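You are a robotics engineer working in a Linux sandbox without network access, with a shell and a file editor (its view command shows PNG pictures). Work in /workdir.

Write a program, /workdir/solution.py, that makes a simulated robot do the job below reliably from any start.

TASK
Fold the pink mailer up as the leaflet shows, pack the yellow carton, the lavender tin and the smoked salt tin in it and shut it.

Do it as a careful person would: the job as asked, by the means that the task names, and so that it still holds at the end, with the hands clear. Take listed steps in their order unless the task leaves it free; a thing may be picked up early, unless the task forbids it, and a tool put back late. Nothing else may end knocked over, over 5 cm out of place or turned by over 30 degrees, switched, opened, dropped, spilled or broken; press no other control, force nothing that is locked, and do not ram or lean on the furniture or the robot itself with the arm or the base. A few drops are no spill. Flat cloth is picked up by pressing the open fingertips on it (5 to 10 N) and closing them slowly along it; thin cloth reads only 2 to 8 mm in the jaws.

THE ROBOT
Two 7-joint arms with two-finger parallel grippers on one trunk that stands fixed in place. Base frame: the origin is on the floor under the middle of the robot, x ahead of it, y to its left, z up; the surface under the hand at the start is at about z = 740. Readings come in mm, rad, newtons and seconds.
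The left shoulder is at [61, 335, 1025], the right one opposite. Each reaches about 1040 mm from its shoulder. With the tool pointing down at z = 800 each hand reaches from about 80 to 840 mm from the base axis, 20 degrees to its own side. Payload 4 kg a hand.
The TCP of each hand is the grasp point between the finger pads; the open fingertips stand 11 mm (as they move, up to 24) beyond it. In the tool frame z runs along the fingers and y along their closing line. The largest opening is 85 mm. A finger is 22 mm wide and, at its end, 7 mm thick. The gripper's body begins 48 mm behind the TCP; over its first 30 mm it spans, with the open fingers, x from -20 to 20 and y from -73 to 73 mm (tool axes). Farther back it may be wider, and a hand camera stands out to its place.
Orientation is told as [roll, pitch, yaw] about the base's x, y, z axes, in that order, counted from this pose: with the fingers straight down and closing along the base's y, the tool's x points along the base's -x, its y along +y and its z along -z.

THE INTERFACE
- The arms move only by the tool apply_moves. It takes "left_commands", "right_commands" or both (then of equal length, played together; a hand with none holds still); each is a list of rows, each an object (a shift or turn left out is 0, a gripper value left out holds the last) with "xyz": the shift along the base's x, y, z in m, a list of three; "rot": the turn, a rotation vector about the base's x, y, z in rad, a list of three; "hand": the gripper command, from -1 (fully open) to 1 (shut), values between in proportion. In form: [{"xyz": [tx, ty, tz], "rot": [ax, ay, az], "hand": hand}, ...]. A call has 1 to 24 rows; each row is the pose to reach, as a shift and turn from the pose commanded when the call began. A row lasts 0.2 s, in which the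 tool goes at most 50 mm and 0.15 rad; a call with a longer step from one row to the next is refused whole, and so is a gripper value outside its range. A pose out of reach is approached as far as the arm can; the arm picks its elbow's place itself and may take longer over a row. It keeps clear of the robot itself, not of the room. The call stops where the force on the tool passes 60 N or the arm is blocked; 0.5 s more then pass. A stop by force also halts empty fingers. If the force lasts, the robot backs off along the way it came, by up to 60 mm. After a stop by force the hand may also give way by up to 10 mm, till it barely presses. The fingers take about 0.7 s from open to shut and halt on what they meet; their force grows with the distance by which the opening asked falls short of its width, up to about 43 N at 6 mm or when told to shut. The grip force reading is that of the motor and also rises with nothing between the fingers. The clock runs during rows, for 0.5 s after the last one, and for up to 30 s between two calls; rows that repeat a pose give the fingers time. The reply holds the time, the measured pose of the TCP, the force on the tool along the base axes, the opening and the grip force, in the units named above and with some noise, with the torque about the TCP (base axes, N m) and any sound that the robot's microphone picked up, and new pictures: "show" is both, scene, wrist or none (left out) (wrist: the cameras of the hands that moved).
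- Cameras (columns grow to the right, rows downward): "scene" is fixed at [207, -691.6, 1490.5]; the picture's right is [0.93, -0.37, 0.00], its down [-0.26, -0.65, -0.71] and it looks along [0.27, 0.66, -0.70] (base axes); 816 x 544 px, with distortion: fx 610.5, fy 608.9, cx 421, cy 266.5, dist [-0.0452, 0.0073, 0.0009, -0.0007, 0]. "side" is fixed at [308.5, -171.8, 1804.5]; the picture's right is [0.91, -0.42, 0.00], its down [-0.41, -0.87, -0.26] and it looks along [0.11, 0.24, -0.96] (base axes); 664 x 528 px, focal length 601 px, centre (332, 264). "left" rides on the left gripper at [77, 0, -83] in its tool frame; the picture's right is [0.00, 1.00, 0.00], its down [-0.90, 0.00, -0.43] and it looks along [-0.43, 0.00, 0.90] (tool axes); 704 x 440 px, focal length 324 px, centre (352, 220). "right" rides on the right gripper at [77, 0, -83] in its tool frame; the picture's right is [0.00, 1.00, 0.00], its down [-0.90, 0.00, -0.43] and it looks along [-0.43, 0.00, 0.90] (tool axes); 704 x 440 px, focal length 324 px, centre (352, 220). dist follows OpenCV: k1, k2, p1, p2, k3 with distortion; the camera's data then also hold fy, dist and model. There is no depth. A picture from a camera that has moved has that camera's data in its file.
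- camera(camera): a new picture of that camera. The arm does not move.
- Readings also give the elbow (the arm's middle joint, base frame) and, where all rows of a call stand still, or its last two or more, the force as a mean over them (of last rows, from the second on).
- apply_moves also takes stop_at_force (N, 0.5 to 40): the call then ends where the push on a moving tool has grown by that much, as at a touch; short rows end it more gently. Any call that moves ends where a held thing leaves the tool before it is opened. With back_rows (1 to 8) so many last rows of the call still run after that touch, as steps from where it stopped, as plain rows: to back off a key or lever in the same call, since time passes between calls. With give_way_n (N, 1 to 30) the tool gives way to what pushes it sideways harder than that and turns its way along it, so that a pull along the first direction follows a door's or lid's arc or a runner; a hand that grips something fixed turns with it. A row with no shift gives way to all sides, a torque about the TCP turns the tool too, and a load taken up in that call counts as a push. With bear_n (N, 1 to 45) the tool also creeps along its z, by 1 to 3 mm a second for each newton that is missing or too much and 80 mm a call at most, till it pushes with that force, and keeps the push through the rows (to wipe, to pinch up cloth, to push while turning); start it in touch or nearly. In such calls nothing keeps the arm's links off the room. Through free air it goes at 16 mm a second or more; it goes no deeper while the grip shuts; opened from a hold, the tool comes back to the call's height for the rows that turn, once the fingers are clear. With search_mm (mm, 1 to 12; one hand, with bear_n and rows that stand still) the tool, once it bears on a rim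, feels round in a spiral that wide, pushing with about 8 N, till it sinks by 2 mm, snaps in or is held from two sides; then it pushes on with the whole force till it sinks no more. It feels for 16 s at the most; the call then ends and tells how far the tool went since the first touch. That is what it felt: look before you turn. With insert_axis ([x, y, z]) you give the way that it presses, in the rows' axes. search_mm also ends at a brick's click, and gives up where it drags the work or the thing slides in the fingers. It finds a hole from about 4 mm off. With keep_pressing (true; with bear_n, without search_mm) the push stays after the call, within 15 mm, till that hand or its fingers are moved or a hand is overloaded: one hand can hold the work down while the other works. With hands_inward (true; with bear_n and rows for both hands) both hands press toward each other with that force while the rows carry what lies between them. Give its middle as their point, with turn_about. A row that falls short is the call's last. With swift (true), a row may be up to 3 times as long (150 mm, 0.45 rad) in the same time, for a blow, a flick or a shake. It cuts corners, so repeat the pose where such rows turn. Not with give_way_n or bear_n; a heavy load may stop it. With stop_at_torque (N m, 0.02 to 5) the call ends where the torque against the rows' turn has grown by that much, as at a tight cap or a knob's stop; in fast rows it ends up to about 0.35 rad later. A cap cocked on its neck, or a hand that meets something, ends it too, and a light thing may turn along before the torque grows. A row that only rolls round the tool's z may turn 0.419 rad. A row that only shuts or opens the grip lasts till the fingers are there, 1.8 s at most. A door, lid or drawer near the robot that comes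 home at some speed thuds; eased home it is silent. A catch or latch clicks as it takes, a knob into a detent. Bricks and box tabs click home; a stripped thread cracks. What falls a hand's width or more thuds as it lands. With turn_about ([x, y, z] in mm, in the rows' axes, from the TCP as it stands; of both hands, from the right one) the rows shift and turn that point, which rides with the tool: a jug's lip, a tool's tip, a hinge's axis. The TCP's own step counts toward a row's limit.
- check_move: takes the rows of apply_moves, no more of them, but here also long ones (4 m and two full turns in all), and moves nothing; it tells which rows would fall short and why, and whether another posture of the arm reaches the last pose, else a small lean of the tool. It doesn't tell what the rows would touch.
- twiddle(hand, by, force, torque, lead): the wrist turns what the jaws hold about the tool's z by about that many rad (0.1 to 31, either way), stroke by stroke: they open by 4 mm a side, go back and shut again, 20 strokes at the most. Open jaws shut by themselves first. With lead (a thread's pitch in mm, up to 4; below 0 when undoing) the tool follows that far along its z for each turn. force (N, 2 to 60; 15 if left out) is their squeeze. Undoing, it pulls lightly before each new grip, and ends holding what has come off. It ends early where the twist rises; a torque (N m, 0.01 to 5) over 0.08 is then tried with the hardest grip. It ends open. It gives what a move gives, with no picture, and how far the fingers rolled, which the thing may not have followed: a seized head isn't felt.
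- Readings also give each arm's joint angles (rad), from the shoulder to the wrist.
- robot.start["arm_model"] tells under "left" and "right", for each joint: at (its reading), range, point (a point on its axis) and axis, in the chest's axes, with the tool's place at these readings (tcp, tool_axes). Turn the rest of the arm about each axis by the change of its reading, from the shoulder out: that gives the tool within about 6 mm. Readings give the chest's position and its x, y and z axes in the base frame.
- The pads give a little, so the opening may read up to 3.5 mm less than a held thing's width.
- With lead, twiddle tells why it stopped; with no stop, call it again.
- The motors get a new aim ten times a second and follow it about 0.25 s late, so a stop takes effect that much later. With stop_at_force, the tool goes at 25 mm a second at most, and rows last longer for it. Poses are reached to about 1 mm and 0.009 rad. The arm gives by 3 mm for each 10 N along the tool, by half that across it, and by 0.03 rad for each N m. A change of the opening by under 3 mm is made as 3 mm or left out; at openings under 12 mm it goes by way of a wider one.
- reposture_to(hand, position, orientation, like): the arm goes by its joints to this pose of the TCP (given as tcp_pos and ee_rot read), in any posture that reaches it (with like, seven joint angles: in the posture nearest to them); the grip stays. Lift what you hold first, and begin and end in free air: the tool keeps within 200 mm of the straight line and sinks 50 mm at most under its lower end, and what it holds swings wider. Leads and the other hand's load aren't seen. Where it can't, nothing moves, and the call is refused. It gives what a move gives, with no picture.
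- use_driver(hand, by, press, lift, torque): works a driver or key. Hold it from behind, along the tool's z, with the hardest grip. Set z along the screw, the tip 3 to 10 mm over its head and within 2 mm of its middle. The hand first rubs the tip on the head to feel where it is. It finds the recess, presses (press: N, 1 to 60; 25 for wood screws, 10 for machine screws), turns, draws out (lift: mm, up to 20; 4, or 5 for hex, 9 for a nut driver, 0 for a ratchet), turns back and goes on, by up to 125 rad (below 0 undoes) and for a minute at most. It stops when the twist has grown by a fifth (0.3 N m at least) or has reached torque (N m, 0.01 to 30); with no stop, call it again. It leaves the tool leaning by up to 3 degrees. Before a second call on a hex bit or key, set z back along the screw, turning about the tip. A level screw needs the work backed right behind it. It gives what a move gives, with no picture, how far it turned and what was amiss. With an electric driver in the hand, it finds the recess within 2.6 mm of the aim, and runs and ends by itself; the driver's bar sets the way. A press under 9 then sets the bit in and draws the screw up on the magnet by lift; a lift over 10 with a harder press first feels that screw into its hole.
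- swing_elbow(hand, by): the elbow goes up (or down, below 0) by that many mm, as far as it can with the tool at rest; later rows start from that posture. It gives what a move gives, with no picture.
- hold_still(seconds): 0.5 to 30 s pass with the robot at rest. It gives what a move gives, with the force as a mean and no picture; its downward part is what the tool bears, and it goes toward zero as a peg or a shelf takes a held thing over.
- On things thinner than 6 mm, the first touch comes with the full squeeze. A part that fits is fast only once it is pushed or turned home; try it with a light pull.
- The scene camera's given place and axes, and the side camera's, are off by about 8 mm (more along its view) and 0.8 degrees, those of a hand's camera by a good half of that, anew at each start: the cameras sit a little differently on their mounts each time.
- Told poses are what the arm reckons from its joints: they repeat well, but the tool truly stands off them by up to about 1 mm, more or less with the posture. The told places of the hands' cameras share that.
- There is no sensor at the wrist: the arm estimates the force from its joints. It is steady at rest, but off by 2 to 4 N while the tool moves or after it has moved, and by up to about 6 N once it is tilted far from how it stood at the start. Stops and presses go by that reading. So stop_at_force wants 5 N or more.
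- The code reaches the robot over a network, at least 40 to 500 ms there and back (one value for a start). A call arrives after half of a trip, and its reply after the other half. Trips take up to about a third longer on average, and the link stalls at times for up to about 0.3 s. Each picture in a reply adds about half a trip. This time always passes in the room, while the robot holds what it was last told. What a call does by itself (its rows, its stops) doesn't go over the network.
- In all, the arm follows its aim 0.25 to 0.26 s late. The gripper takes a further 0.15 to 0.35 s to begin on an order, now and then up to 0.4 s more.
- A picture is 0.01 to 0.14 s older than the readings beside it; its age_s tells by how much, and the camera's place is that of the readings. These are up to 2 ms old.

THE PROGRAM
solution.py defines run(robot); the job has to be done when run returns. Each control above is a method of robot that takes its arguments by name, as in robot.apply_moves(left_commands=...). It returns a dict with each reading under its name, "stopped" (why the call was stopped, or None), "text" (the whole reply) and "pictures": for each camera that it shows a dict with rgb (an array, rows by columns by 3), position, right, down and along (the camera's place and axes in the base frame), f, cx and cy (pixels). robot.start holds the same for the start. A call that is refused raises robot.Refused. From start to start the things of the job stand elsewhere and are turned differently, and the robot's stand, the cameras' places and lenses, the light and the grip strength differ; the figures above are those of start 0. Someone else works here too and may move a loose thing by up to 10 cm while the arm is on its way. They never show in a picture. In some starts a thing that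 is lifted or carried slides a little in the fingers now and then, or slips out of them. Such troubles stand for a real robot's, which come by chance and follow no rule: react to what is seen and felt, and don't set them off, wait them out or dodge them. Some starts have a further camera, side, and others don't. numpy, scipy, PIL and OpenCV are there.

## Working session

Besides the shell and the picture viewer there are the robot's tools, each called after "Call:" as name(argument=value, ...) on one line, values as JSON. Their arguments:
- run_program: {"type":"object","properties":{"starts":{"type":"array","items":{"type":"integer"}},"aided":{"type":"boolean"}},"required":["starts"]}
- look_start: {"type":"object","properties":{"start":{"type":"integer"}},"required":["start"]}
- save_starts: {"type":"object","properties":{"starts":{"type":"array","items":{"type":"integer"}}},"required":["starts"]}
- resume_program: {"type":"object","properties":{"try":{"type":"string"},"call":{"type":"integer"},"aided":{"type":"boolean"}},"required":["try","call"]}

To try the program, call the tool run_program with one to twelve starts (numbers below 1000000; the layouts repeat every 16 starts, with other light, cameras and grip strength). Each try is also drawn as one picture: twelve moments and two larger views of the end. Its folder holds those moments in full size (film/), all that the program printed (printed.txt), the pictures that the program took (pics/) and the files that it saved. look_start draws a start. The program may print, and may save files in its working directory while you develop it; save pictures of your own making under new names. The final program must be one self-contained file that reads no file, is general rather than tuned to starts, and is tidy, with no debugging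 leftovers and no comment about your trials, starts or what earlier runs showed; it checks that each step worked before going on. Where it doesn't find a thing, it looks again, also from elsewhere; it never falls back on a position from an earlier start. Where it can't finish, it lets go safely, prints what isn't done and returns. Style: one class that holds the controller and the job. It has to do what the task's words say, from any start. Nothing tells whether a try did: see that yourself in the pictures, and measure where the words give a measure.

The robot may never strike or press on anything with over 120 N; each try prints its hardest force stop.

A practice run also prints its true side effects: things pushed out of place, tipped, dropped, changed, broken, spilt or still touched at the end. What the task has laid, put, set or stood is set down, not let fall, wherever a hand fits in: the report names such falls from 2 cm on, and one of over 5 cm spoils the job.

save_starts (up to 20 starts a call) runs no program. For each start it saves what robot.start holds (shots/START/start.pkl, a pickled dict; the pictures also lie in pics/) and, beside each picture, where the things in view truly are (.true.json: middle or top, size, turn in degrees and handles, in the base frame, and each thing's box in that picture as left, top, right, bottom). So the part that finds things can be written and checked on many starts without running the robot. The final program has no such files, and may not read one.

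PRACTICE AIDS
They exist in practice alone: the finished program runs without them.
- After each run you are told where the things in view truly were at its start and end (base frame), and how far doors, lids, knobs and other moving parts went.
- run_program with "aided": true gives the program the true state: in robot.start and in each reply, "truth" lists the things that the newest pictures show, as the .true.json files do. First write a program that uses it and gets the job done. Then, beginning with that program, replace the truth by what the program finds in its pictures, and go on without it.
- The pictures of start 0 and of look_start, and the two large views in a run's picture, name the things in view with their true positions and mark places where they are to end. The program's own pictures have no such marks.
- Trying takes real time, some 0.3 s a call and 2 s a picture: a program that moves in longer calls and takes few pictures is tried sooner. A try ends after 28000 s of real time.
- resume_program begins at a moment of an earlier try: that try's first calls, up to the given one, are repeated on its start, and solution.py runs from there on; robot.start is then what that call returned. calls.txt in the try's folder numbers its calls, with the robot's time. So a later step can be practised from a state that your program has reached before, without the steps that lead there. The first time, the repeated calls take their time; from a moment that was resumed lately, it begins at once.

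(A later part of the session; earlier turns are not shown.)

Call:
run_program(starts=[192,193,194,195,196,197,198,199,200,201,202,203])

```text
start 192: the program ran to its end; ended at 518 s after 267 calls; force stops 0; side effects: none; picture: runs/088_start192/film.png
truly, at the start (base frame, mm): pink mailer middle [374.0, 140.0, 741.0], turned -60.0 degrees; yellow carton middle [477.0, -216.0, 755.0], turned 172.0 degrees; pink mailer inside top [377.0, 142.0, 743.0], turned -60.0 degrees; lavender tin middle [456.0, -375.0, 756.0], turned 172.0 degrees; smoked salt tin middle [467.0, -296.0, 756.0], turned 172.0 degrees; pink mailer right back ear middle [500.0, 86.0, 741.0], turned to 0.0 degrees (shut 90.0, open 0.0); pink mailer right outer wall middle [432.0, 36.0, 741.0], turned to -0.0 degrees (shut 90.0, open 0.0); napkin middle [626.0, -484.0, 757.0], its own corners [[604.0, -485.0, 740.0], [559.0, -557.0, 741.0], [653.0, -486.0, 741.0], [661.0, -360.0, 743.0]], 23% lying open; pink mailer back wall middle [447.0, 181.0, 741.0], turned to -0.0 degrees (shut 90.0, open 0.0); pink mailer right wall top middle [449.0, 7.0, 741.0], turned to 0.0 degrees (shut 90.0, open 0.0); orange prep tray middle [467.0, -294.0, 745.0], turned 172.0 degrees; pink mailer right inner wall middle [465.0, -22.0, 741.0], turned to 0.0 degrees (shut 90.0, open 0.0); pink mailer right lid wing middle [569.0, 136.0, 741.0], turned to 0.0 degrees (shut 90.0, open 0.0); pink mailer right front ear middle [355.0, 4.0, 741.0], turned to -0.0 degrees (shut 90.0, open 0.0); pink mailer lid middle [519.0, 222.0, 741.0], turned to -0.0 degrees (shut 90.0, open 0.0); pink mailer front wall middle [300.0, 98.0, 741.0], turned to 0.0 degrees (shut 90.0, open 0.0)
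truly, at the end (base frame, mm): pink mailer middle [422.0, 236.0, 741.0], turned -89.0 degrees; yellow carton middle [399.0, 236.0, 754.0], turned -90.0 degrees; pink mailer inside top [426.0, 236.0, 743.0], turned -89.0 degrees; lavender tin middle [443.0, 281.0, 755.0], turned 171.0 degrees; smoked salt tin middle [446.0, 217.0, 755.0], turned 172.0 degrees; pink mailer left wall top middle [421.0, 321.0, 802.0], turned to 92.8 degrees (shut 90.0, open 0.0); pink mailer right wall top middle [423.0, 150.0, 802.0], turned to 91.0 degrees (shut 90.0, open 0.0); pink mailer left outer wall middle [421.0, 324.0, 772.0], turned to 89.6 degrees (shut 90.0, open 0.0); pink mailer right outer wall middle [423.0, 147.0, 772.0], turned to 89.5 degrees (shut 90.0, open 0.0); pink mailer left lid wing middle [422.0, 313.0, 778.0], turned to 89.0 degrees (shut 90.0, open 0.0); pink mailer right lid wing middle [424.0, 158.0, 778.0], turned to 89.0 degrees (shut 90.0, open 0.0); pink mailer right front ear middle [392.0, 150.0, 771.0], turned to 89.5 degrees (shut 90.0, open 0.0); pink mailer left front ear middle [390.0, 320.0, 771.0], turned to 89.5 degrees (shut 90.0, open 0.0); pink mailer right inner wall middle [423.0, 154.0, 772.0], turned to 88.3 degrees (shut 90.0, open 0.0); pink mailer left inner wall middle [421.0, 317.0, 772.0], turned to 86.5 degrees (shut 90.0, open 0.0); pink mailer left back ear middle [451.0, 321.0, 770.0], turned to 89.5 degrees (shut 90.0, open 0.0)
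truly, parts that move: pink mailer right back ear turns from 90 (shut) to 0 (open) degrees: 0 at the start, -78.8 to 170.9 on the way, 89.5 at the end; pink mailer right outer wall turns from 90 (shut) to 0 (open) degrees: -0 at the start, -0 to 90.4 on the way, 89.5 at the end; pink mailer back wall turns from 90 (shut) to 0 (open) degrees: -0 at the start, -0.1 to 163.6 on the way, 91.2 at the end; pink mailer right wall top turns from 90 (shut) to 0 (open) degrees: 0 at the start, -0.6 to 99.1 on the way, 91 at the end; pink mailer right inner wall turns from 90 (shut) to 0 (open) degrees: 0 at the start, 0 to 109 on the way, 88.3 at the end; pink mailer right lid wing turns from 90 (shut) to 0 (open) degrees: 0 at the start, -0.2 to 164.5 on the way, 89 at the end; pink mailer right front ear turns from 90 (shut) to 0 (open) degrees: -0 at the start, -68.3 to 156 on the way, 89.5 at the end; pink mailer lid turns from 90 (shut) to 0 (open) degrees: -0 at the start, -2.9 to 91.4 on the way, 91.3 at the end
The mailer is folded, packed and shut.

start 193: the program ran to its end; ended at 588 s after 266 calls; force stops 0; side effects: none; picture: runs/088_start193/film.png
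truly, at the start (base frame, mm): pink mailer middle [446.0, 102.0, 741.0], turned -86.0 degrees; yellow carton middle [746.0, -187.0, 755.0], turned 111.0 degrees; pink mailer inside top [450.0, 102.0, 743.0], turned -86.0 degrees; lavender tin middle [596.0, -244.0, 756.0], turned 111.0 degrees; smoked salt tin middle [671.0, -216.0, 756.0], turned 111.0 degrees; pink mailer left back ear middle [521.0, 216.0, 741.0], turned to 0.0 degrees (shut 90.0, open 0.0); pink mailer back wall middle [531.0, 108.0, 741.0], turned to -0.0 degrees (shut 90.0, open 0.0); pink mailer left outer wall middle [437.0, 220.0, 741.0], turned to -0.0 degrees (shut 90.0, open 0.0); pink mailer left lid wing middle [606.0, 213.0, 741.0], turned to 0.0 degrees (shut 90.0, open 0.0); pink mailer right inner wall middle [460.0, -84.0, 741.0], turned to 0.0 degrees (shut 90.0, open 0.0); pink mailer left wall top middle [435.0, 254.0, 741.0], turned to 0.0 degrees (shut 90.0, open 0.0); pink mailer lid middle [613.0, 114.0, 741.0], turned to -0.0 degrees (shut 90.0, open 0.0); pink mailer left inner wall middle [432.0, 287.0, 741.0], turned to 0.0 degrees (shut 90.0, open 0.0); orange prep tray middle [673.0, -215.0, 745.0], turned 111.0 degrees; pink mailer right wall top middle [458.0, -51.0, 741.0], turned to 0.0 degrees (shut 90.0, open 0.0); pink mailer left front ear middle [355.0, 204.0, 741.0], turned to -0.0 degrees (shut 90.0, open 0.0)
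truly, at the end (base frame, mm): pink mailer middle [426.0, 229.0, 741.0], turned -91.0 degrees; yellow carton middle [401.0, 229.0, 754.0], turned -92.0 degrees; pink mailer inside top [430.0, 229.0, 743.0], turned -91.0 degrees; lavender tin middle [449.0, 273.0, 755.0], turned 112.0 degrees; smoked salt tin middle [448.0, 208.0, 755.0], turned 110.0 degrees; pink mailer right wall top middle [425.0, 144.0, 803.0], turned to 90.1 degrees (shut 90.0, open 0.0); pink mailer left wall top middle [428.0, 314.0, 802.0], turned to 92.8 degrees (shut 90.0, open 0.0); pink mailer right outer wall middle [425.0, 140.0, 772.0], turned to 89.5 degrees (shut 90.0, open 0.0); pink mailer right lid wing middle [426.0, 151.0, 778.0], turned to 89.0 degrees (shut 90.0, open 0.0); pink mailer left outer wall middle [428.0, 317.0, 772.0], turned to 89.6 degrees (shut 90.0, open 0.0); pink mailer left lid wing middle [429.0, 306.0, 778.0], turned to 90.3 degrees (shut 90.0, open 0.0); pink mailer left front ear middle [397.0, 314.0, 771.0], turned to 89.5 degrees (shut 90.0, open 0.0); pink mailer right front ear middle [394.0, 144.0, 771.0], turned to 89.5 degrees (shut 90.0, open 0.0); pink mailer right inner wall middle [425.0, 147.0, 773.0], turned to 89.2 degrees (shut 90.0, open 0.0); pink mailer left inner wall middle [428.0, 310.0, 772.0], turned to 86.5 degrees (shut 90.0, open 0.0); pink mailer right back ear middle [454.0, 143.0, 770.0], turned to 89.5 degrees (shut 90.0, open 0.0)
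truly, parts that move: pink mailer left back ear turns from 90 (shut) to 0 (open) degrees: 0 at the start, -78.8 to 155.1 on the way, 89.5 at the end; pink mailer back wall turns from 90 (shut) to 0 (open) degrees: -0 at the start, -0.1 to 163.8 on the way, 91.2 at the end; pink mailer left outer wall turns from 90 (shut) to 0 (open) degrees: -0 at the start, -0 to 90.4 on the way, 89.6 at the end; pink mailer left lid wing turns from 90 (shut) to 0 (open) degrees: 0 at the start, 0 to 167.2 on the way, 90.3 at the end; pink mailer right inner wall turns from 90 (shut) to 0 (open) degrees: 0 at the start, 0 to 109.5 on the way, 89.2 at the end; pink mailer left wall top turns from 90 (shut) to 0 (open) degrees: 0 at the start, -0.7 to 99.2 on the way, 92.8 at the end; pink mailer lid turns from 90 (shut) to 0 (open) degrees: -0 at the start, -1.7 to 91.3 on the way, 91.3 at the end; pink mailer left inner wall turns from 90 (shut) to 0 (open) degrees: 0 at the start, 0 to 109.9 on the way, 86.5 at the end
The mailer is folded, packed and shut.

start 194: the program ran to its end; ended at 513 s after 270 calls; force stops 0; side effects: none; picture: runs/088_start194/film.png
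truly, at the start (base frame, mm): pink mailer middle [371.0, 316.0, 741.0], turned -135.0 degrees; yellow carton middle [416.0, -217.0, 755.0], turned 20.0 degrees; pink mailer inside top [373.0, 313.0, 743.0], turned -135.0 degrees; lavender tin middle [362.0, -67.0, 756.0], turned 20.0 degrees; smoked salt tin middle [389.0, -142.0, 756.0], turned 20.0 degrees; pink mailer left back ear middle [506.0, 334.0, 741.0], turned to 0.0 degrees (shut 90.0, open 0.0); pink mailer left outer wall middle [455.0, 400.0, 741.0], turned to -0.0 degrees (shut 90.0, open 0.0); pink mailer left wall top middle [479.0, 424.0, 741.0], turned to 0.0 degrees (shut 90.0, open 0.0); pink mailer left inner wall middle [502.0, 448.0, 741.0], turned to 0.0 degrees (shut 90.0, open 0.0); mailer leaflet middle [717.0, 320.0, 873.0], turned -80.0 degrees; pink mailer left lid wing middle [559.0, 268.0, 741.0], turned to 0.0 degrees (shut 90.0, open 0.0); pink mailer back wall middle [430.0, 256.0, 741.0], turned to -0.0 degrees (shut 90.0, open 0.0); pink mailer left front ear middle [389.0, 452.0, 741.0], turned to -0.0 degrees (shut 90.0, open 0.0); pink mailer lid middle [489.0, 198.0, 741.0], turned to -0.0 degrees (shut 90.0, open 0.0); pink mailer front wall middle [311.0, 376.0, 741.0], turned to 0.0 degrees (shut 90.0, open 0.0); orange prep tray middle [389.0, -144.0, 745.0], turned 20.0 degrees
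truly, at the end (base frame, mm): pink mailer middle [425.0, 232.0, 741.0], turned -91.0 degrees; yellow carton middle [403.0, 233.0, 754.0], turned 88.0 degrees; pink mailer inside top [429.0, 232.0, 743.0], turned -91.0 degrees; lavender tin middle [449.0, 279.0, 755.0], turned 20.0 degrees; smoked salt tin middle [449.0, 213.0, 755.0], turned 31.0 degrees; pink mailer right wall top middle [423.0, 147.0, 803.0], turned to 90.0 degrees (shut 90.0, open 0.0); pink mailer left wall top middle [427.0, 317.0, 802.0], turned to 92.8 degrees (shut 90.0, open 0.0); pink mailer right outer wall middle [423.0, 144.0, 772.0], turned to 89.5 degrees (shut 90.0, open 0.0); pink mailer right lid wing middle [424.0, 155.0, 778.0], turned to 89.7 degrees (shut 90.0, open 0.0); pink mailer left outer wall middle [427.0, 321.0, 772.0], turned to 89.6 degrees (shut 90.0, open 0.0); pink mailer left lid wing middle [427.0, 310.0, 778.0], turned to 89.0 degrees (shut 90.0, open 0.0); pink mailer right inner wall middle [423.0, 151.0, 773.0], turned to 89.3 degrees (shut 90.0, open 0.0); pink mailer right front ear middle [393.0, 148.0, 771.0], turned to 89.5 degrees (shut 90.0, open 0.0); pink mailer left front ear middle [396.0, 318.0, 771.0], turned to 89.5 degrees (shut 90.0, open 0.0); pink mailer left inner wall middle [427.0, 314.0, 772.0], turned to 86.5 degrees (shut 90.0, open 0.0); pink mailer right back ear middle [453.0, 147.0, 770.0], turned to 89.5 degrees (shut 90.0, open 0.0)
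truly, parts that move: pink mailer left back ear turns from 90 (shut) to 0 (open) degrees: 0 at the start, -78.8 to 161.9 on the way, 89.5 at the end; pink mailer left outer wall turns from 90 (shut) to 0 (open) degrees: -0 at the start, -0.1 to 90.4 on the way, 89.6 at the end; pink mailer left wall top turns from 90 (shut) to 0 (open) degrees: 0 at the start, -0.6 to 98.8 on the way, 92.8 at the end; pink mailer left inner wall turns from 90 (shut) to 0 (open) degrees: 0 at the start, 0 to 109.7 on the way, 86.5 at the end; pink mailer left lid wing turns from 90 (shut) to 0 (open) degrees: 0 at the start, 0 to 164.6 on the way, 89 at the end; pink mailer back wall turns from 90 (shut) to 0 (open) degrees: -0 at the start, -0.1 to 163.6 on the way, 91.2 at the end; pink mailer left front ear turns from 90 (shut) to 0 (open) degrees: -0 at the start, -68.2 to 157.1 on the way, 89.5 at the end; pink mailer lid turns from 90 (shut) to 0 (open) degrees: -0 at the start, -2.4 to 91.3 on the way, 91.3 at the end
The mailer is folded, packed and shut.

start 195: the program ran to its end; ended at 527 s after 272 calls; force stops 0; side effects: none; picture: runs/088_start195/film.png
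truly, at the start (base frame, mm): pink mailer middle [416.0, 162.0, 741.0], turned -83.0 degrees; yellow carton middle [493.0, -188.0, 755.0], turned 102.0 degrees; pink mailer inside top [420.0, 163.0, 743.0], turned -83.0 degrees; lavender tin middle [337.0, -221.0, 756.0], turned 102.0 degrees; smoked salt tin middle [415.0, -205.0, 756.0], turned 102.0 degrees; pink mailer back wall middle [500.0, 173.0, 741.0], turned to -0.0 degrees (shut 90.0, open 0.0); orange prep tray middle [417.0, -204.0, 745.0], turned 102.0 degrees; napkin middle [626.0, -484.0, 757.0], its own corners [[604.0, -485.0, 740.0], [559.0, -557.0, 741.0], [653.0, -486.0, 741.0], [661.0, -360.0, 743.0]], 23% lying open; pink mailer lid middle [583.0, 183.0, 741.0], turned to -0.0 degrees (shut 90.0, open 0.0); pink mailer left back ear middle [485.0, 281.0, 741.0], turned to 0.0 degrees (shut 90.0, open 0.0); pink mailer left lid wing middle [570.0, 282.0, 741.0], turned to 0.0 degrees (shut 90.0, open 0.0); pink mailer right back ear middle [512.0, 65.0, 741.0], turned to 0.0 degrees (shut 90.0, open 0.0); pink mailer left outer wall middle [401.0, 280.0, 741.0], turned to -0.0 degrees (shut 90.0, open 0.0); pink mailer right lid wing middle [595.0, 85.0, 741.0], turned to 0.0 degrees (shut 90.0, open 0.0); pink mailer tuck flap middle [661.0, 193.0, 741.0], turned to -0.0 degrees (shut 90.0, open 0.0); pink mailer left wall top middle [397.0, 314.0, 741.0], turned to 0.0 degrees (shut 90.0, open 0.0)
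truly, at the end (base frame, mm): pink mailer middle [423.0, 230.0, 741.0], turned -90.0 degrees; yellow carton middle [398.0, 231.0, 754.0], turned 90.0 degrees; pink mailer inside top [427.0, 230.0, 743.0], turned -90.0 degrees; lavender tin middle [444.0, 276.0, 755.0], turned 152.0 degrees; smoked salt tin middle [445.0, 211.0, 755.0], turned 112.0 degrees; pink mailer left wall top middle [423.0, 315.0, 802.0], turned to 94.1 degrees (shut 90.0, open 0.0); pink mailer right wall top middle [424.0, 145.0, 802.0], turned to 90.8 degrees (shut 90.0, open 0.0); pink mailer left outer wall middle [423.0, 319.0, 772.0], turned to 89.6 degrees (shut 90.0, open 0.0); pink mailer left lid wing middle [424.0, 308.0, 778.0], turned to 89.0 degrees (shut 90.0, open 0.0); pink mailer right outer wall middle [424.0, 142.0, 772.0], turned to 89.5 degrees (shut 90.0, open 0.0); pink mailer right lid wing middle [424.0, 153.0, 778.0], turned to 89.0 degrees (shut 90.0, open 0.0); pink mailer left front ear middle [393.0, 315.0, 771.0], turned to 89.5 degrees (shut 90.0, open 0.0); pink mailer left inner wall middle [423.0, 312.0, 772.0], turned to 85.3 degrees (shut 90.0, open 0.0); pink mailer right front ear middle [393.0, 145.0, 771.0], turned to 89.5 degrees (shut 90.0, open 0.0); pink mailer right inner wall middle [424.0, 149.0, 772.0], turned to 88.5 degrees (shut 90.0, open 0.0); pink mailer left back ear middle [453.0, 315.0, 770.0], turned to 89.5 degrees (shut 90.0, open 0.0)
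truly, parts that move: pink mailer back wall turns from 90 (shut) to 0 (open) degrees: -0 at the start, -0.1 to 163.6 on the way, 91.2 at the end; pink mailer lid turns from 90 (shut) to 0 (open) degrees: -0 at the start, -2.1 to 91.3 on the way, 91.3 at the end; pink mailer left back ear turns from 90 (shut) to 0 (open) degrees: 0 at the start, -78.8 to 157.8 on the way, 89.5 at the end; pink mailer left lid wing turns from 90 (shut) to 0 (open) degrees: 0 at the start, 0 to 164.2 on the way, 89 at the end; pink mailer right back ear turns from 90 (shut) to 0 (open) degrees: 0 at the start, -78.8 to 162.1 on the way, 89.5 at the end; pink mailer left outer wall turns from 90 (shut) to 0 (open) degrees: -0 at the start, -0 to 90.4 on the way, 89.6 at the end; pink mailer right lid wing turns from 90 (shut) to 0 (open) degrees: 0 at the start, -0.3 to 163.6 on the way, 89 at the end; pink mailer tuck flap turns from 90 (shut) to 0 (open) degrees: -0 at the start, -0 to 124.8 on the way, 88.3 at the end
The mailer is folded, packed and shut.

start 196: the program ran to its end; ended at 580 s after 270 calls; force stops 0; side effects: none; picture: runs/088_start196/film.png
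truly, at the start (base frame, mm): pink mailer middle [403.0, 202.0, 741.0], turned -20.0 degrees; yellow carton middle [501.0, -36.0, 755.0], turned -104.0 degrees; pink mailer inside top [404.0, 205.0, 743.0], turned -20.0 degrees; lavender tin middle [657.0, -74.0, 756.0], turned -104.0 degrees; smoked salt tin middle [579.0, -55.0, 756.0], turned -104.0 degrees; pink mailer lid middle [461.0, 359.0, 741.0], turned to -0.0 degrees (shut 90.0, open 0.0); pink mailer back wall middle [432.0, 281.0, 741.0], turned to -0.0 degrees (shut 90.0, open 0.0); pink mailer left lid wing middle [368.0, 393.0, 741.0], turned to 0.0 degrees (shut 90.0, open 0.0); pink mailer left back ear middle [329.0, 317.0, 741.0], turned to 0.0 degrees (shut 90.0, open 0.0); pink mailer right lid wing middle [554.0, 325.0, 741.0], turned to 0.0 degrees (shut 90.0, open 0.0); pink mailer tuck flap middle [488.0, 433.0, 741.0], turned to -0.0 degrees (shut 90.0, open 0.0); pink mailer right back ear middle [533.0, 242.0, 741.0], turned to 0.0 degrees (shut 90.0, open 0.0); orange prep tray middle [577.0, -55.0, 745.0], turned -104.0 degrees; pink mailer left outer wall middle [291.0, 243.0, 741.0], turned to -0.0 degrees (shut 90.0, open 0.0); pink mailer right outer wall middle [514.0, 160.0, 741.0], turned to -0.0 degrees (shut 90.0, open 0.0); pink mailer left wall top middle [259.0, 255.0, 741.0], turned to 0.0 degrees (shut 90.0, open 0.0)
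truly, at the end (base frame, mm): pink mailer middle [424.0, 233.0, 741.0], turned -91.0 degrees; yellow carton middle [402.0, 234.0, 754.0], turned -91.0 degrees; pink mailer inside top [428.0, 233.0, 743.0], turned -91.0 degrees; lavender tin middle [448.0, 280.0, 755.0], turned -100.0 degrees; smoked salt tin middle [448.0, 215.0, 755.0], turned -104.0 degrees; pink mailer right wall top middle [424.0, 148.0, 802.0], turned to 90.6 degrees (shut 90.0, open 0.0); pink mailer left wall top middle [425.0, 318.0, 802.0], turned to 93.4 degrees (shut 90.0, open 0.0); pink mailer right outer wall middle [424.0, 145.0, 772.0], turned to 89.5 degrees (shut 90.0, open 0.0); pink mailer left outer wall middle [425.0, 322.0, 772.0], turned to 89.6 degrees (shut 90.0, open 0.0); pink mailer right lid wing middle [425.0, 156.0, 778.0], turned to 89.0 degrees (shut 90.0, open 0.0); pink mailer left lid wing middle [426.0, 311.0, 778.0], turned to 89.2 degrees (shut 90.0, open 0.0); pink mailer right front ear middle [393.0, 148.0, 771.0], turned to 89.5 degrees (shut 90.0, open 0.0); pink mailer left front ear middle [395.0, 319.0, 771.0], turned to 89.5 degrees (shut 90.0, open 0.0); pink mailer right inner wall middle [424.0, 152.0, 772.0], turned to 88.7 degrees (shut 90.0, open 0.0); pink mailer left inner wall middle [425.0, 315.0, 772.0], turned to 85.9 degrees (shut 90.0, open 0.0); pink mailer right back ear middle [453.0, 148.0, 770.0], turned to 89.5 degrees (shut 90.0, open 0.0)
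truly, parts that move: pink mailer lid turns from 90 (shut) to 0 (open) degrees: -0 at the start, -2.6 to 91.3 on the way, 91.3 at the end; pink mailer back wall turns from 90 (shut) to 0 (open) degrees: -0 at the start, -0.1 to 163.7 on the way, 91.2 at the end; pink mailer left lid wing turns from 90 (shut) to 0 (open) degrees: 0 at the start, 0 to 166.2 on the way, 89.2 at the end; pink mailer left back ear turns from 90 (shut) to 0 (open) degrees: 0 at the start, -78.8 to 157.5 on the way, 89.5 at the end; pink mailer right lid wing turns from 90 (shut) to 0 (open) degrees: 0 at the start, -0.3 to 165 on the way, 89 at the end; pink mailer tuck flap turns from 90 (shut) to 0 (open) degrees: -0 at the start, -0 to 122.8 on the way, 88.3 at the end; pink mailer right back ear turns from 90 (shut) to 0 (open) degrees: 0 at the start, -78.8 to 172 on the way, 89.5 at the end; pink mailer left outer wall turns from 90 (shut) to 0 (open) degrees: -0 at the start, -0 to 90.4 on the way, 89.6 at the end
The mailer is folded, packed and shut.

start 197: the program ran to its end; ended at 579 s after 276 calls; force stops 0; side effects: none; picture: runs/088_start197/film.png
truly, at the start (base frame, mm): pink mailer middle [449.0, 220.0, 741.0], turned -41.0 degrees; yellow carton middle [498.0, -324.0, 755.0], turned 8.0 degrees; pink mailer inside top [452.0, 223.0, 743.0], turned -41.0 degrees; lavender tin middle [477.0, -166.0, 756.0], turned 8.0 degrees; smoked salt tin middle [488.0, -245.0, 756.0], turned 8.0 degrees; pink mailer right outer wall middle [539.0, 141.0, 741.0], turned to -0.0 degrees (shut 90.0, open 0.0); pink mailer right wall top middle [564.0, 118.0, 741.0], turned to 0.0 degrees (shut 90.0, open 0.0); pink mailer right back ear middle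 [586.0, 210.0, 741.0], turned to 0.0 degrees (shut 90.0, open 0.0); pink mailer right front ear middle [476.0, 85.0, 741.0], turned to -0.0 degrees (shut 90.0, open 0.0); pink mailer right inner wall middle [589.0, 96.0, 741.0], turned to 0.0 degrees (shut 90.0, open 0.0); pink mailer back wall middle [505.0, 283.0, 741.0], turned to -0.0 degrees (shut 90.0, open 0.0); pink mailer front wall middle [394.0, 157.0, 741.0], turned to 0.0 degrees (shut 90.0, open 0.0); pink mailer right lid wing middle [635.0, 280.0, 741.0], turned to 0.0 degrees (shut 90.0, open 0.0); mailer leaflet middle [770.0, 214.0, 873.0], turned -106.0 degrees; pink mailer lid middle [560.0, 345.0, 741.0], turned to -0.0 degrees (shut 90.0, open 0.0); pink mailer left outer wall middle [360.0, 298.0, 741.0], turned to -0.0 degrees (shut 90.0, open 0.0)
truly, at the end (base frame, mm): pink mailer middle [422.0, 232.0, 741.0], turned -90.0 degrees; yellow carton middle [398.0, 233.0, 754.0], turned 89.0 degrees; pink mailer inside top [426.0, 232.0, 743.0], turned -90.0 degrees; lavender tin middle [445.0, 278.0, 755.0], turned 13.0 degrees; smoked salt tin middle [444.0, 214.0, 755.0], turned 7.0 degrees; pink mailer right wall top middle [422.0, 147.0, 803.0], turned to 89.8 degrees (shut 90.0, open 0.0); pink mailer left wall top middle [423.0, 317.0, 802.0], turned to 92.9 degrees (shut 90.0, open 0.0); pink mailer right outer wall middle [422.0, 143.0, 772.0], turned to 89.5 degrees (shut 90.0, open 0.0); pink mailer left outer wall middle [423.0, 320.0, 772.0], turned to 89.6 degrees (shut 90.0, open 0.0); pink mailer right lid wing middle [423.0, 154.0, 778.0], turned to 89.0 degrees (shut 90.0, open 0.0); pink mailer left lid wing middle [424.0, 309.0, 778.0], turned to 89.0 degrees (shut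 90.0, open 0.0); pink mailer right inner wall middle [422.0, 150.0, 773.0], turned to 89.6 degrees (shut 90.0, open 0.0); pink mailer left front ear middle [392.0, 317.0, 771.0], turned to 89.5 degrees (shut 90.0, open 0.0); pink mailer left inner wall middle [423.0, 313.0, 772.0], turned to 86.5 degrees (shut 90.0, open 0.0); pink mailer right back ear middle [452.0, 146.0, 770.0], turned to 89.5 degrees (shut 90.0, open 0.0); pink mailer left back ear middle [453.0, 317.0, 770.0], turned to 89.5 degrees (shut 90.0, open 0.0)
truly, parts that move: pink mailer right outer wall turns from 90 (shut) to 0 (open) degrees: -0 at the start, -0 to 90.5 on the way, 89.5 at the end; pink mailer right wall top turns from 90 (shut) to 0 (open) degrees: 0 at the start, -0.7 to 98.2 on the way, 89.8 at the end; pink mailer right back ear turns from 90 (shut) to 0 (open) degrees: 0 at the start, -78.8 to 171.2 on the way, 89.5 at the end; pink mailer right front ear turns from 90 (shut) to 0 (open) degrees: -0 at the start, -68.6 to 156.8 on the way, 89.5 at the end; pink mailer right inner wall turns from 90 (shut) to 0 (open) degrees: 0 at the start, 0 to 109.8 on the way, 89.6 at the end; pink mailer back wall turns from 90 (shut) to 0 (open) degrees: -0 at the start, -0.1 to 163.6 on the way, 91.2 at the end; pink mailer front wall turns from 90 (shut) to 0 (open) degrees: 0 at the start, 0 to 159.8 on the way, 89.2 at the end; pink mailer right lid wing turns from 90 (shut) to 0 (open) degrees: 0 at the start, -0.4 to 164.4 on the way, 89 at the end
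The mailer is folded, packed and shut.

start 198: the program ran to its end; ended at 524 s after 267 calls; force stops 0; side effects: none; picture: runs/088_start198/film.png
truly, at the start (base frame, mm): pink mailer middle [464.0, 230.0, 741.0], turned -73.0 degrees; yellow carton middle [673.0, 49.0, 755.0], turned -174.0 degrees; pink mailer inside top [468.0, 231.0, 743.0], turned -73.0 degrees; lavender tin middle [690.0, -110.0, 756.0], turned -174.0 degrees; smoked salt tin middle [682.0, -30.0, 756.0], turned -174.0 degrees; pink mailer left back ear middle [512.0, 358.0, 741.0], turned to 0.0 degrees (shut 90.0, open 0.0); pink mailer left lid wing middle [596.0, 373.0, 741.0], turned to 0.0 degrees (shut 90.0, open 0.0); pink mailer back wall middle [545.0, 254.0, 741.0], turned to -0.0 degrees (shut 90.0, open 0.0); pink mailer lid middle [624.0, 278.0, 741.0], turned to -0.0 degrees (shut 90.0, open 0.0); pink mailer left outer wall middle [429.0, 344.0, 741.0], turned to -0.0 degrees (shut 90.0, open 0.0); pink mailer left wall top middle [420.0, 376.0, 741.0], turned to 0.0 degrees (shut 90.0, open 0.0); pink mailer left inner wall middle [410.0, 408.0, 741.0], turned to 0.0 degrees (shut 90.0, open 0.0); pink mailer tuck flap middle [700.0, 301.0, 741.0], turned to -0.0 degrees (shut 90.0, open 0.0); pink mailer left front ear middle [353.0, 310.0, 741.0], turned to -0.0 degrees (shut 90.0, open 0.0); pink mailer right back ear middle [575.0, 150.0, 741.0], turned to 0.0 degrees (shut 90.0, open 0.0); pink mailer right lid wing middle [653.0, 183.0, 741.0], turned to 0.0 degrees (shut 90.0, open 0.0)
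truly, at the end (base frame, mm): pink mailer middle [425.0, 259.0, 741.0], turned -89.0 degrees; yellow carton middle [404.0, 259.0, 754.0], turned -89.0 degrees; pink mailer inside top [429.0, 259.0, 743.0], turned -89.0 degrees; lavender tin middle [445.0, 305.0, 755.0], turned -171.0 degrees; smoked salt tin middle [446.0, 240.0, 755.0], turned -173.0 degrees; pink mailer right wall top middle [426.0, 173.0, 803.0], turned to 90.1 degrees (shut 90.0, open 0.0); pink mailer left wall top middle [423.0, 344.0, 802.0], turned to 92.8 degrees (shut 90.0, open 0.0); pink mailer right outer wall middle [426.0, 170.0, 772.0], turned to 89.5 degrees (shut 90.0, open 0.0); pink mailer left outer wall middle [423.0, 347.0, 772.0], turned to 89.6 degrees (shut 90.0, open 0.0); pink mailer right lid wing middle [427.0, 181.0, 778.0], turned to 89.2 degrees (shut 90.0, open 0.0); pink mailer left lid wing middle [424.0, 336.0, 778.0], turned to 89.0 degrees (shut 90.0, open 0.0); pink mailer right front ear middle [395.0, 173.0, 771.0], turned to 89.5 degrees (shut 90.0, open 0.0); pink mailer right inner wall middle [426.0, 177.0, 773.0], turned to 89.2 degrees (shut 90.0, open 0.0); pink mailer left front ear middle [392.0, 343.0, 771.0], turned to 89.5 degrees (shut 90.0, open 0.0); pink mailer left inner wall middle [423.0, 340.0, 772.0], turned to 86.5 degrees (shut 90.0, open 0.0); pink mailer left back ear middle [453.0, 344.0, 770.0], turned to 89.5 degrees (shut 90.0, open 0.0)
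truly, parts that move: pink mailer left back ear turns from 90 (shut) to 0 (open) degrees: 0 at the start, -78.8 to 158.1 on the way, 89.5 at the end; pink mailer left lid wing turns from 90 (shut) to 0 (open) degrees: 0 at the start, 0 to 164.6 on the way, 89 at the end; pink mailer back wall turns from 90 (shut) to 0 (open) degrees: -0 at the start, -0.1 to 163.6 on the way, 91.2 at the end; pink mailer lid turns from 90 (shut) to 0 (open) degrees: -0 at the start, -1.9 to 91.3 on the way, 91.3 at the end; pink mailer left outer wall turns from 90 (shut) to 0 (open) degrees: -0 at the start, -0 to 90.4 on the way, 89.6 at the end; pink mailer left wall top turns from 90 (shut) to 0 (open) degrees: 0 at the start, -0.6 to 99.3 on the way, 92.8 at the end; pink mailer left inner wall turns from 90 (shut) to 0 (open) degrees: 0 at the start, 0 to 109.3 on the way, 86.5 at the end; pink mailer tuck flap turns from 90 (shut) to 0 (open) degrees: -0 at the start, -0 to 124.1 on the way, 88.3 at the end
The mailer is folded, packed and shut.

start 199: the program ran to its end; ended at 568 s after 270 calls; force stops 0; side effects: none; picture: runs/088_start199/film.png
truly, at the start (base frame, mm): pink mailer middle [497.0, 163.0, 741.0], turned -91.0 degrees; yellow carton middle [622.0, -260.0, 755.0], turned -68.0 degrees; pink mailer inside top [501.0, 163.0, 743.0], turned -91.0 degrees; lavender tin middle [771.0, -200.0, 756.0], turned -68.0 degrees; smoked salt tin middle [697.0, -230.0, 756.0], turned -68.0 degrees; pink mailer left outer wall middle [500.0, 282.0, 741.0], turned to -0.0 degrees (shut 90.0, open 0.0); pink mailer back wall middle [582.0, 161.0, 741.0], turned to -0.0 degrees (shut 90.0, open 0.0); pink mailer front wall middle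 [413.0, 165.0, 741.0], turned to 0.0 degrees (shut 90.0, open 0.0); pink mailer left back ear middle [583.0, 270.0, 741.0], turned to 0.0 degrees (shut 90.0, open 0.0); pink mailer left front ear middle [416.0, 274.0, 741.0], turned to -0.0 degrees (shut 90.0, open 0.0); pink mailer left wall top middle [501.0, 316.0, 741.0], turned to 0.0 degrees (shut 90.0, open 0.0); pink mailer left inner wall middle [501.0, 349.0, 741.0], turned to 0.0 degrees (shut 90.0, open 0.0); pink mailer right outer wall middle [495.0, 44.0, 741.0], turned to -0.0 degrees (shut 90.0, open 0.0); pink mailer lid middle [665.0, 160.0, 741.0], turned to -0.0 degrees (shut 90.0, open 0.0); pink mailer left lid wing middle [667.0, 259.0, 741.0], turned to 0.0 degrees (shut 90.0, open 0.0); pink mailer right back ear middle [578.0, 53.0, 741.0], turned to 0.0 degrees (shut 90.0, open 0.0)
truly, at the end (base frame, mm): pink mailer middle [454.0, 230.0, 741.0], turned -91.0 degrees; yellow carton middle [428.0, 231.0, 754.0], turned 88.0 degrees; lavender tin middle [476.0, 276.0, 755.0], turned -70.0 degrees; smoked salt tin middle [476.0, 211.0, 755.0], turned -70.0 degrees; pink mailer right wall top middle [452.0, 145.0, 803.0], turned to 89.8 degrees (shut 90.0, open 0.0); pink mailer left wall top middle [456.0, 315.0, 802.0], turned to 93.1 degrees (shut 90.0, open 0.0); pink mailer right outer wall middle [452.0, 142.0, 772.0], turned to 89.5 degrees (shut 90.0, open 0.0); pink mailer right lid wing middle [453.0, 153.0, 778.0], turned to 89.0 degrees (shut 90.0, open 0.0); pink mailer left outer wall middle [456.0, 319.0, 772.0], turned to 89.6 degrees (shut 90.0, open 0.0); pink mailer left lid wing middle [456.0, 307.0, 778.0], turned to 89.0 degrees (shut 90.0, open 0.0); pink mailer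 right front ear middle [422.0, 146.0, 771.0], turned to 89.5 degrees (shut 90.0, open 0.0); pink mailer right inner wall middle [452.0, 149.0, 773.0], turned to 89.5 degrees (shut 90.0, open 0.0); pink mailer left front ear middle [425.0, 316.0, 771.0], turned to 89.5 degrees (shut 90.0, open 0.0); pink mailer left inner wall middle [456.0, 311.0, 772.0], turned to 86.2 degrees (shut 90.0, open 0.0); pink mailer right back ear middle [482.0, 144.0, 770.0], turned to 89.5 degrees (shut 90.0, open 0.0); pink mailer left back ear middle [485.0, 315.0, 770.0], turned to 89.5 degrees (shut 90.0, open 0.0)
truly, parts that move: pink mailer left outer wall turns from 90 (shut) to 0 (open) degrees: -0 at the start, -0 to 90.4 on the way, 89.6 at the end; pink mailer back wall turns from 90 (shut) to 0 (open) degrees: -0 at the start, -0.1 to 163.5 on the way, 91.2 at the end; pink mailer front wall turns from 90 (shut) to 0 (open) degrees: 0 at the start, 0 to 159.7 on the way, 89.2 at the end; pink mailer left back ear turns from 90 (shut) to 0 (open) degrees: 0 at the start, -78.8 to 157.9 on the way, 89.5 at the end; pink mailer left front ear turns from 90 (shut) to 0 (open) degrees: -0 at the start, -68.1 to 156 on the way, 89.5 at the end; pink mailer left wall top turns from 90 (shut) to 0 (open) degrees: 0 at the start, -0.6 to 98.3 on the way, 93.1 at the end; pink mailer left inner wall turns from 90 (shut) to 0 (open) degrees: 0 at the start, 0 to 109.5 on the way, 86.2 at the end; pink mailer right outer wall turns from 90 (shut) to 0 (open) degrees: -0 at the start, -0 to 90.5 on the way, 89.5 at the end
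The mailer is folded, packed and shut.

start 200: the program ran to its end; ended at 532 s after 265 calls; force stops 0; side effects: none; picture: runs/088_start200/film.png
truly, at the start (base frame, mm): pink mailer middle [339.0, 149.0, 741.0], turned -75.0 degrees; yellow carton middle [306.0, -183.0, 755.0], turned -163.0 degrees; pink mailer inside top [343.0, 150.0, 743.0], turned -75.0 degrees; lavender tin middle [354.0, -336.0, 756.0], turned -163.0 degrees; smoked salt tin middle [330.0, -260.0, 756.0], turned -163.0 degrees; pink mailer right lid wing middle [527.0, 97.0, 741.0], turned to 0.0 degrees (shut 90.0, open 0.0); pink mailer lid middle [500.0, 193.0, 741.0], turned to -0.0 degrees (shut 90.0, open 0.0); pink mailer tuck flap middle [577.0, 214.0, 741.0], turned to -0.0 degrees (shut 90.0, open 0.0); napkin middle [576.0, -484.0, 757.0], its own corners [[554.0, -485.0, 740.0], [509.0, -557.0, 741.0], [603.0, -486.0, 741.0], [611.0, -360.0, 743.0]], 23% lying open; pink mailer back wall middle [421.0, 172.0, 741.0], turned to -0.0 degrees (shut 90.0, open 0.0); pink mailer right back ear middle [448.0, 66.0, 741.0], turned to 0.0 degrees (shut 90.0, open 0.0); pink mailer left lid wing middle [475.0, 289.0, 741.0], turned to 0.0 degrees (shut 90.0, open 0.0); mailer leaflet middle [755.0, 43.0, 873.0], turned -87.0 degrees; pink mailer right outer wall middle [370.0, 35.0, 741.0], turned to -0.0 degrees (shut 90.0, open 0.0); pink mailer left back ear middle [391.0, 276.0, 741.0], turned to 0.0 degrees (shut 90.0, open 0.0); pink mailer right wall top middle [379.0, 2.0, 741.0], turned to 0.0 degrees (shut 90.0, open 0.0)
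truly, at the end (base frame, mm): pink mailer middle [423.0, 233.0, 741.0], turned -91.0 degrees; pink mailer inside top [427.0, 233.0, 743.0], turned -91.0 degrees; pink mailer right wall top middle [422.0, 148.0, 803.0], turned to 90.4 degrees (shut 90.0, open 0.0); pink mailer left wall top middle [424.0, 319.0, 802.0], turned to 92.7 degrees (shut 90.0, open 0.0); pink mailer right outer wall middle [422.0, 145.0, 772.0], turned to 89.5 degrees (shut 90.0, open 0.0); pink mailer right lid wing middle [423.0, 156.0, 778.0], turned to 89.0 degrees (shut 90.0, open 0.0); pink mailer left outer wall middle [425.0, 322.0, 772.0], turned to 89.6 degrees (shut 90.0, open 0.0); pink mailer left lid wing middle [425.0, 311.0, 778.0], turned to 89.0 degrees (shut 90.0, open 0.0); pink mailer right front ear middle [392.0, 149.0, 771.0], turned to 89.5 degrees (shut 90.0, open 0.0); pink mailer right inner wall middle [422.0, 152.0, 772.0], turned to 89.0 degrees (shut 90.0, open 0.0); pink mailer left front ear middle [394.0, 319.0, 771.0], turned to 89.5 degrees (shut 90.0, open 0.0); pink mailer left inner wall middle [424.0, 315.0, 772.0], turned to 86.7 degrees (shut 90.0, open 0.0); pink mailer right back ear middle [452.0, 148.0, 770.0], turned to 89.5 degrees (shut 90.0, open 0.0); pink mailer left back ear middle [454.0, 318.0, 770.0], turned to 89.5 degrees (shut 90.0, open 0.0); pink mailer lid middle [424.0, 233.0, 800.0], turned to 91.3 degrees (shut 90.0, open 0.0); pink mailer tuck flap middle [372.0, 234.0, 771.0], turned to 88.3 degrees (shut 90.0, open 0.0)
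truly, parts that move: pink mailer right lid wing turns from 90 (shut) to 0 (open) degrees: 0 at the start, -0.4 to 164.7 on the way, 89 at the end; pink mailer lid turns from 90 (shut) to 0 (open) degrees: -0 at the start, -2.5 to 91.3 on the way, 91.3 at the end; pink mailer tuck flap turns from 90 (shut) to 0 (open) degrees: -0 at the start, -0 to 125.3 on the way, 88.3 at the end; pink mailer back wall turns from 90 (shut) to 0 (open) degrees: -0 at the start, -0.1 to 163.8 on the way, 91.2 at the end; pink mailer right back ear turns from 90 (shut) to 0 (open) degrees: 0 at the start, -78.8 to 169.4 on the way, 89.5 at the end; pink mailer left lid wing turns from 90 (shut) to 0 (open) degrees: 0 at the start, 0 to 163.2 on the way, 89 at the end; pink mailer right outer wall turns from 90 (shut) to 0 (open) degrees: -0 at the start, -0 to 90.5 on the way, 89.5 at the end; pink mailer left back ear turns from 90 (shut) to 0 (open) degrees: 0 at the start, -78.8 to 157.9 on the way, 89.5 at the end
The mailer is folded, packed and shut.

start 201: the program ran to its end; ended at 559 s after 272 calls; force stops 0; side effects: none; picture: runs/088_start201/film.png
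truly, at the start (base frame, mm): pink mailer middle [312.0, 215.0, 741.0], turned -99.0 degrees; yellow carton middle [390.0, -310.0, 755.0], turned 2.0 degrees; pink mailer inside top [316.0, 214.0, 743.0], turned -99.0 degrees; lavender tin middle [384.0, -150.0, 756.0], turned 2.0 degrees; smoked salt tin middle [387.0, -230.0, 756.0], turned 2.0 degrees; pink mailer tuck flap middle [556.0, 178.0, 741.0], turned to -0.0 degrees (shut 90.0, open 0.0); pink mailer lid middle [477.0, 190.0, 741.0], turned to -0.0 degrees (shut 90.0, open 0.0); pink mailer right lid wing middle [463.0, 91.0, 741.0], turned to 0.0 degrees (shut 90.0, open 0.0); pink mailer left lid wing middle [493.0, 288.0, 741.0], turned to 0.0 degrees (shut 90.0, open 0.0); pink mailer back wall middle [396.0, 202.0, 741.0], turned to -0.0 degrees (shut 90.0, open 0.0); mailer leaflet middle [749.0, 141.0, 873.0], turned -94.0 degrees; pink mailer right back ear middle [377.0, 95.0, 741.0], turned to 0.0 degrees (shut 90.0, open 0.0); pink mailer left back ear middle [410.0, 310.0, 741.0], turned to 0.0 degrees (shut 90.0, open 0.0); orange prep tray middle [387.0, -232.0, 745.0], turned 2.0 degrees; pink mailer right outer wall middle [294.0, 97.0, 741.0], turned to -0.0 degrees (shut 90.0, open 0.0); napkin middle [576.0, -434.0, 757.0], its own corners [[554.0, -435.0, 740.0], [509.0, -507.0, 741.0], [603.0, -436.0, 741.0], [611.0, -310.0, 743.0]], 23% lying open
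truly, at the end (base frame, mm): pink mailer middle [425.0, 233.0, 741.0], turned -91.0 degrees; yellow carton middle [401.0, 236.0, 754.0], turned 88.0 degrees; pink mailer inside top [429.0, 233.0, 743.0], turned -91.0 degrees; lavender tin middle [450.0, 280.0, 755.0], turned 7.0 degrees; smoked salt tin middle [448.0, 216.0, 755.0], turned 41.0 degrees; pink mailer right wall top middle [423.0, 148.0, 803.0], turned to 90.1 degrees (shut 90.0, open 0.0); pink mailer left wall top middle [427.0, 319.0, 802.0], turned to 92.8 degrees (shut 90.0, open 0.0); pink mailer right outer wall middle [423.0, 145.0, 772.0], turned to 89.5 degrees (shut 90.0, open 0.0); pink mailer right lid wing middle [424.0, 156.0, 778.0], turned to 89.0 degrees (shut 90.0, open 0.0); pink mailer left outer wall middle [427.0, 322.0, 772.0], turned to 89.6 degrees (shut 90.0, open 0.0); pink mailer left lid wing middle [427.0, 311.0, 778.0], turned to 89.0 degrees (shut 90.0, open 0.0); pink mailer right front ear middle [392.0, 149.0, 771.0], turned to 89.5 degrees (shut 90.0, open 0.0); pink mailer left front ear middle [396.0, 319.0, 771.0], turned to 89.5 degrees (shut 90.0, open 0.0); pink mailer right inner wall middle [423.0, 152.0, 773.0], turned to 89.2 degrees (shut 90.0, open 0.0); pink mailer left inner wall middle [426.0, 315.0, 772.0], turned to 86.5 degrees (shut 90.0, open 0.0); pink mailer right back ear middle [453.0, 148.0, 770.0], turned to 89.5 degrees (shut 90.0, open 0.0)
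truly, parts that move: pink mailer tuck flap turns from 90 (shut) to 0 (open) degrees: -0 at the start, -0 to 123.7 on the way, 88.3 at the end; pink mailer lid turns from 90 (shut) to 0 (open) degrees: -0 at the start, -2.3 to 91.3 on the way, 91.3 at the end; pink mailer right lid wing turns from 90 (shut) to 0 (open) degrees: 0 at the start, -0.3 to 164.7 on the way, 89 at the end; pink mailer left lid wing turns from 90 (shut) to 0 (open) degrees: 0 at the start, 0 to 164 on the way, 89 at the end; pink mailer back wall turns from 90 (shut) to 0 (open) degrees: -0 at the start, -0.1 to 163.9 on the way, 91.2 at the end; pink mailer right back ear turns from 90 (shut) to 0 (open) degrees: 0 at the start, -78.8 to 172 on the way, 89.5 at the end; pink mailer left back ear turns from 90 (shut) to 0 (open) degrees: 0 at the start, -78.8 to 157.6 on the way, 89.5 at the end; pink mailer right outer wall turns from 90 (shut) to 0 (open) degrees: -0 at the start, -0 to 90.5 on the way, 89.5 at the end
The mailer is folded, packed and shut.

start 202: the program ran to its end; ended at 570 s after 267 calls; force stops 0; side effects: none; picture: runs/088_start202/film.png
truly, at the start (base frame, mm): pink mailer middle [455.0, 150.0, 741.0], turned -110.0 degrees; yellow carton middle [416.0, -212.0, 755.0], turned -107.0 degrees; pink mailer inside top [459.0, 149.0, 743.0], turned -110.0 degrees; lavender tin middle [569.0, -259.0, 756.0], turned -107.0 degrees; smoked salt tin middle [493.0, -235.0, 756.0], turned -107.0 degrees; orange prep tray middle [491.0, -235.0, 745.0], turned -107.0 degrees; pink mailer right outer wall middle [413.0, 39.0, 741.0], turned to -0.0 degrees (shut 90.0, open 0.0); pink mailer back wall middle [534.0, 121.0, 741.0],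 turned to -0.0 degrees (shut 90.0, open 0.0); pink mailer front wall middle [376.0, 179.0, 741.0], turned to 0.0 degrees (shut 90.0, open 0.0); pink mailer right back ear middle [495.0, 19.0, 741.0], turned to 0.0 degrees (shut 90.0, open 0.0); pink mailer right front ear middle [339.0, 77.0, 741.0], turned to -0.0 degrees (shut 90.0, open 0.0); pink mailer right wall top middle [402.0, 7.0, 741.0], turned to 0.0 degrees (shut 90.0, open 0.0); pink mailer right inner wall middle [390.0, -24.0, 741.0], turned to 0.0 degrees (shut 90.0, open 0.0); pink mailer left outer wall middle [496.0, 262.0, 741.0], turned to -0.0 degrees (shut 90.0, open 0.0); pink mailer lid middle [612.0, 92.0, 741.0], turned to -0.0 degrees (shut 90.0, open 0.0); pink mailer left back ear middle [570.0, 223.0, 741.0], turned to 0.0 degrees (shut 90.0, open 0.0)
truly, at the end (base frame, mm): pink mailer middle [425.0, 232.0, 741.0], turned -91.0 degrees; yellow carton middle [402.0, 234.0, 754.0], turned -91.0 degrees; pink mailer inside top [429.0, 232.0, 743.0], turned -91.0 degrees; lavender tin middle [449.0, 278.0, 755.0], turned -108.0 degrees; smoked salt tin middle [448.0, 214.0, 755.0], turned -107.0 degrees; pink mailer right wall top middle [424.0, 146.0, 803.0], turned to 90.3 degrees (shut 90.0, open 0.0); pink mailer left wall top middle [426.0, 317.0, 802.0], turned to 93.0 degrees (shut 90.0, open 0.0); pink mailer right outer wall middle [424.0, 143.0, 772.0], turned to 89.5 degrees (shut 90.0, open 0.0); pink mailer right lid wing middle [425.0, 154.0, 778.0], turned to 89.0 degrees (shut 90.0, open 0.0); pink mailer left outer wall middle [426.0, 320.0, 772.0], turned to 89.6 degrees (shut 90.0, open 0.0); pink mailer left lid wing middle [427.0, 309.0, 778.0], turned to 89.0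 degrees (shut 90.0, open 0.0); pink mailer left front ear middle [395.0, 317.0, 771.0], turned to 89.5 degrees (shut 90.0, open 0.0); pink mailer left inner wall middle [426.0, 313.0, 772.0], turned to 86.3 degrees (shut 90.0, open 0.0); pink mailer left back ear middle [456.0, 317.0, 770.0], turned to 89.5 degrees (shut 90.0, open 0.0); pink mailer lid middle [426.0, 232.0, 800.0], turned to 91.3 degrees (shut 90.0, open 0.0); pink mailer tuck flap middle [374.0, 232.0, 771.0], turned to 88.3 degrees (shut 90.0, open 0.0)
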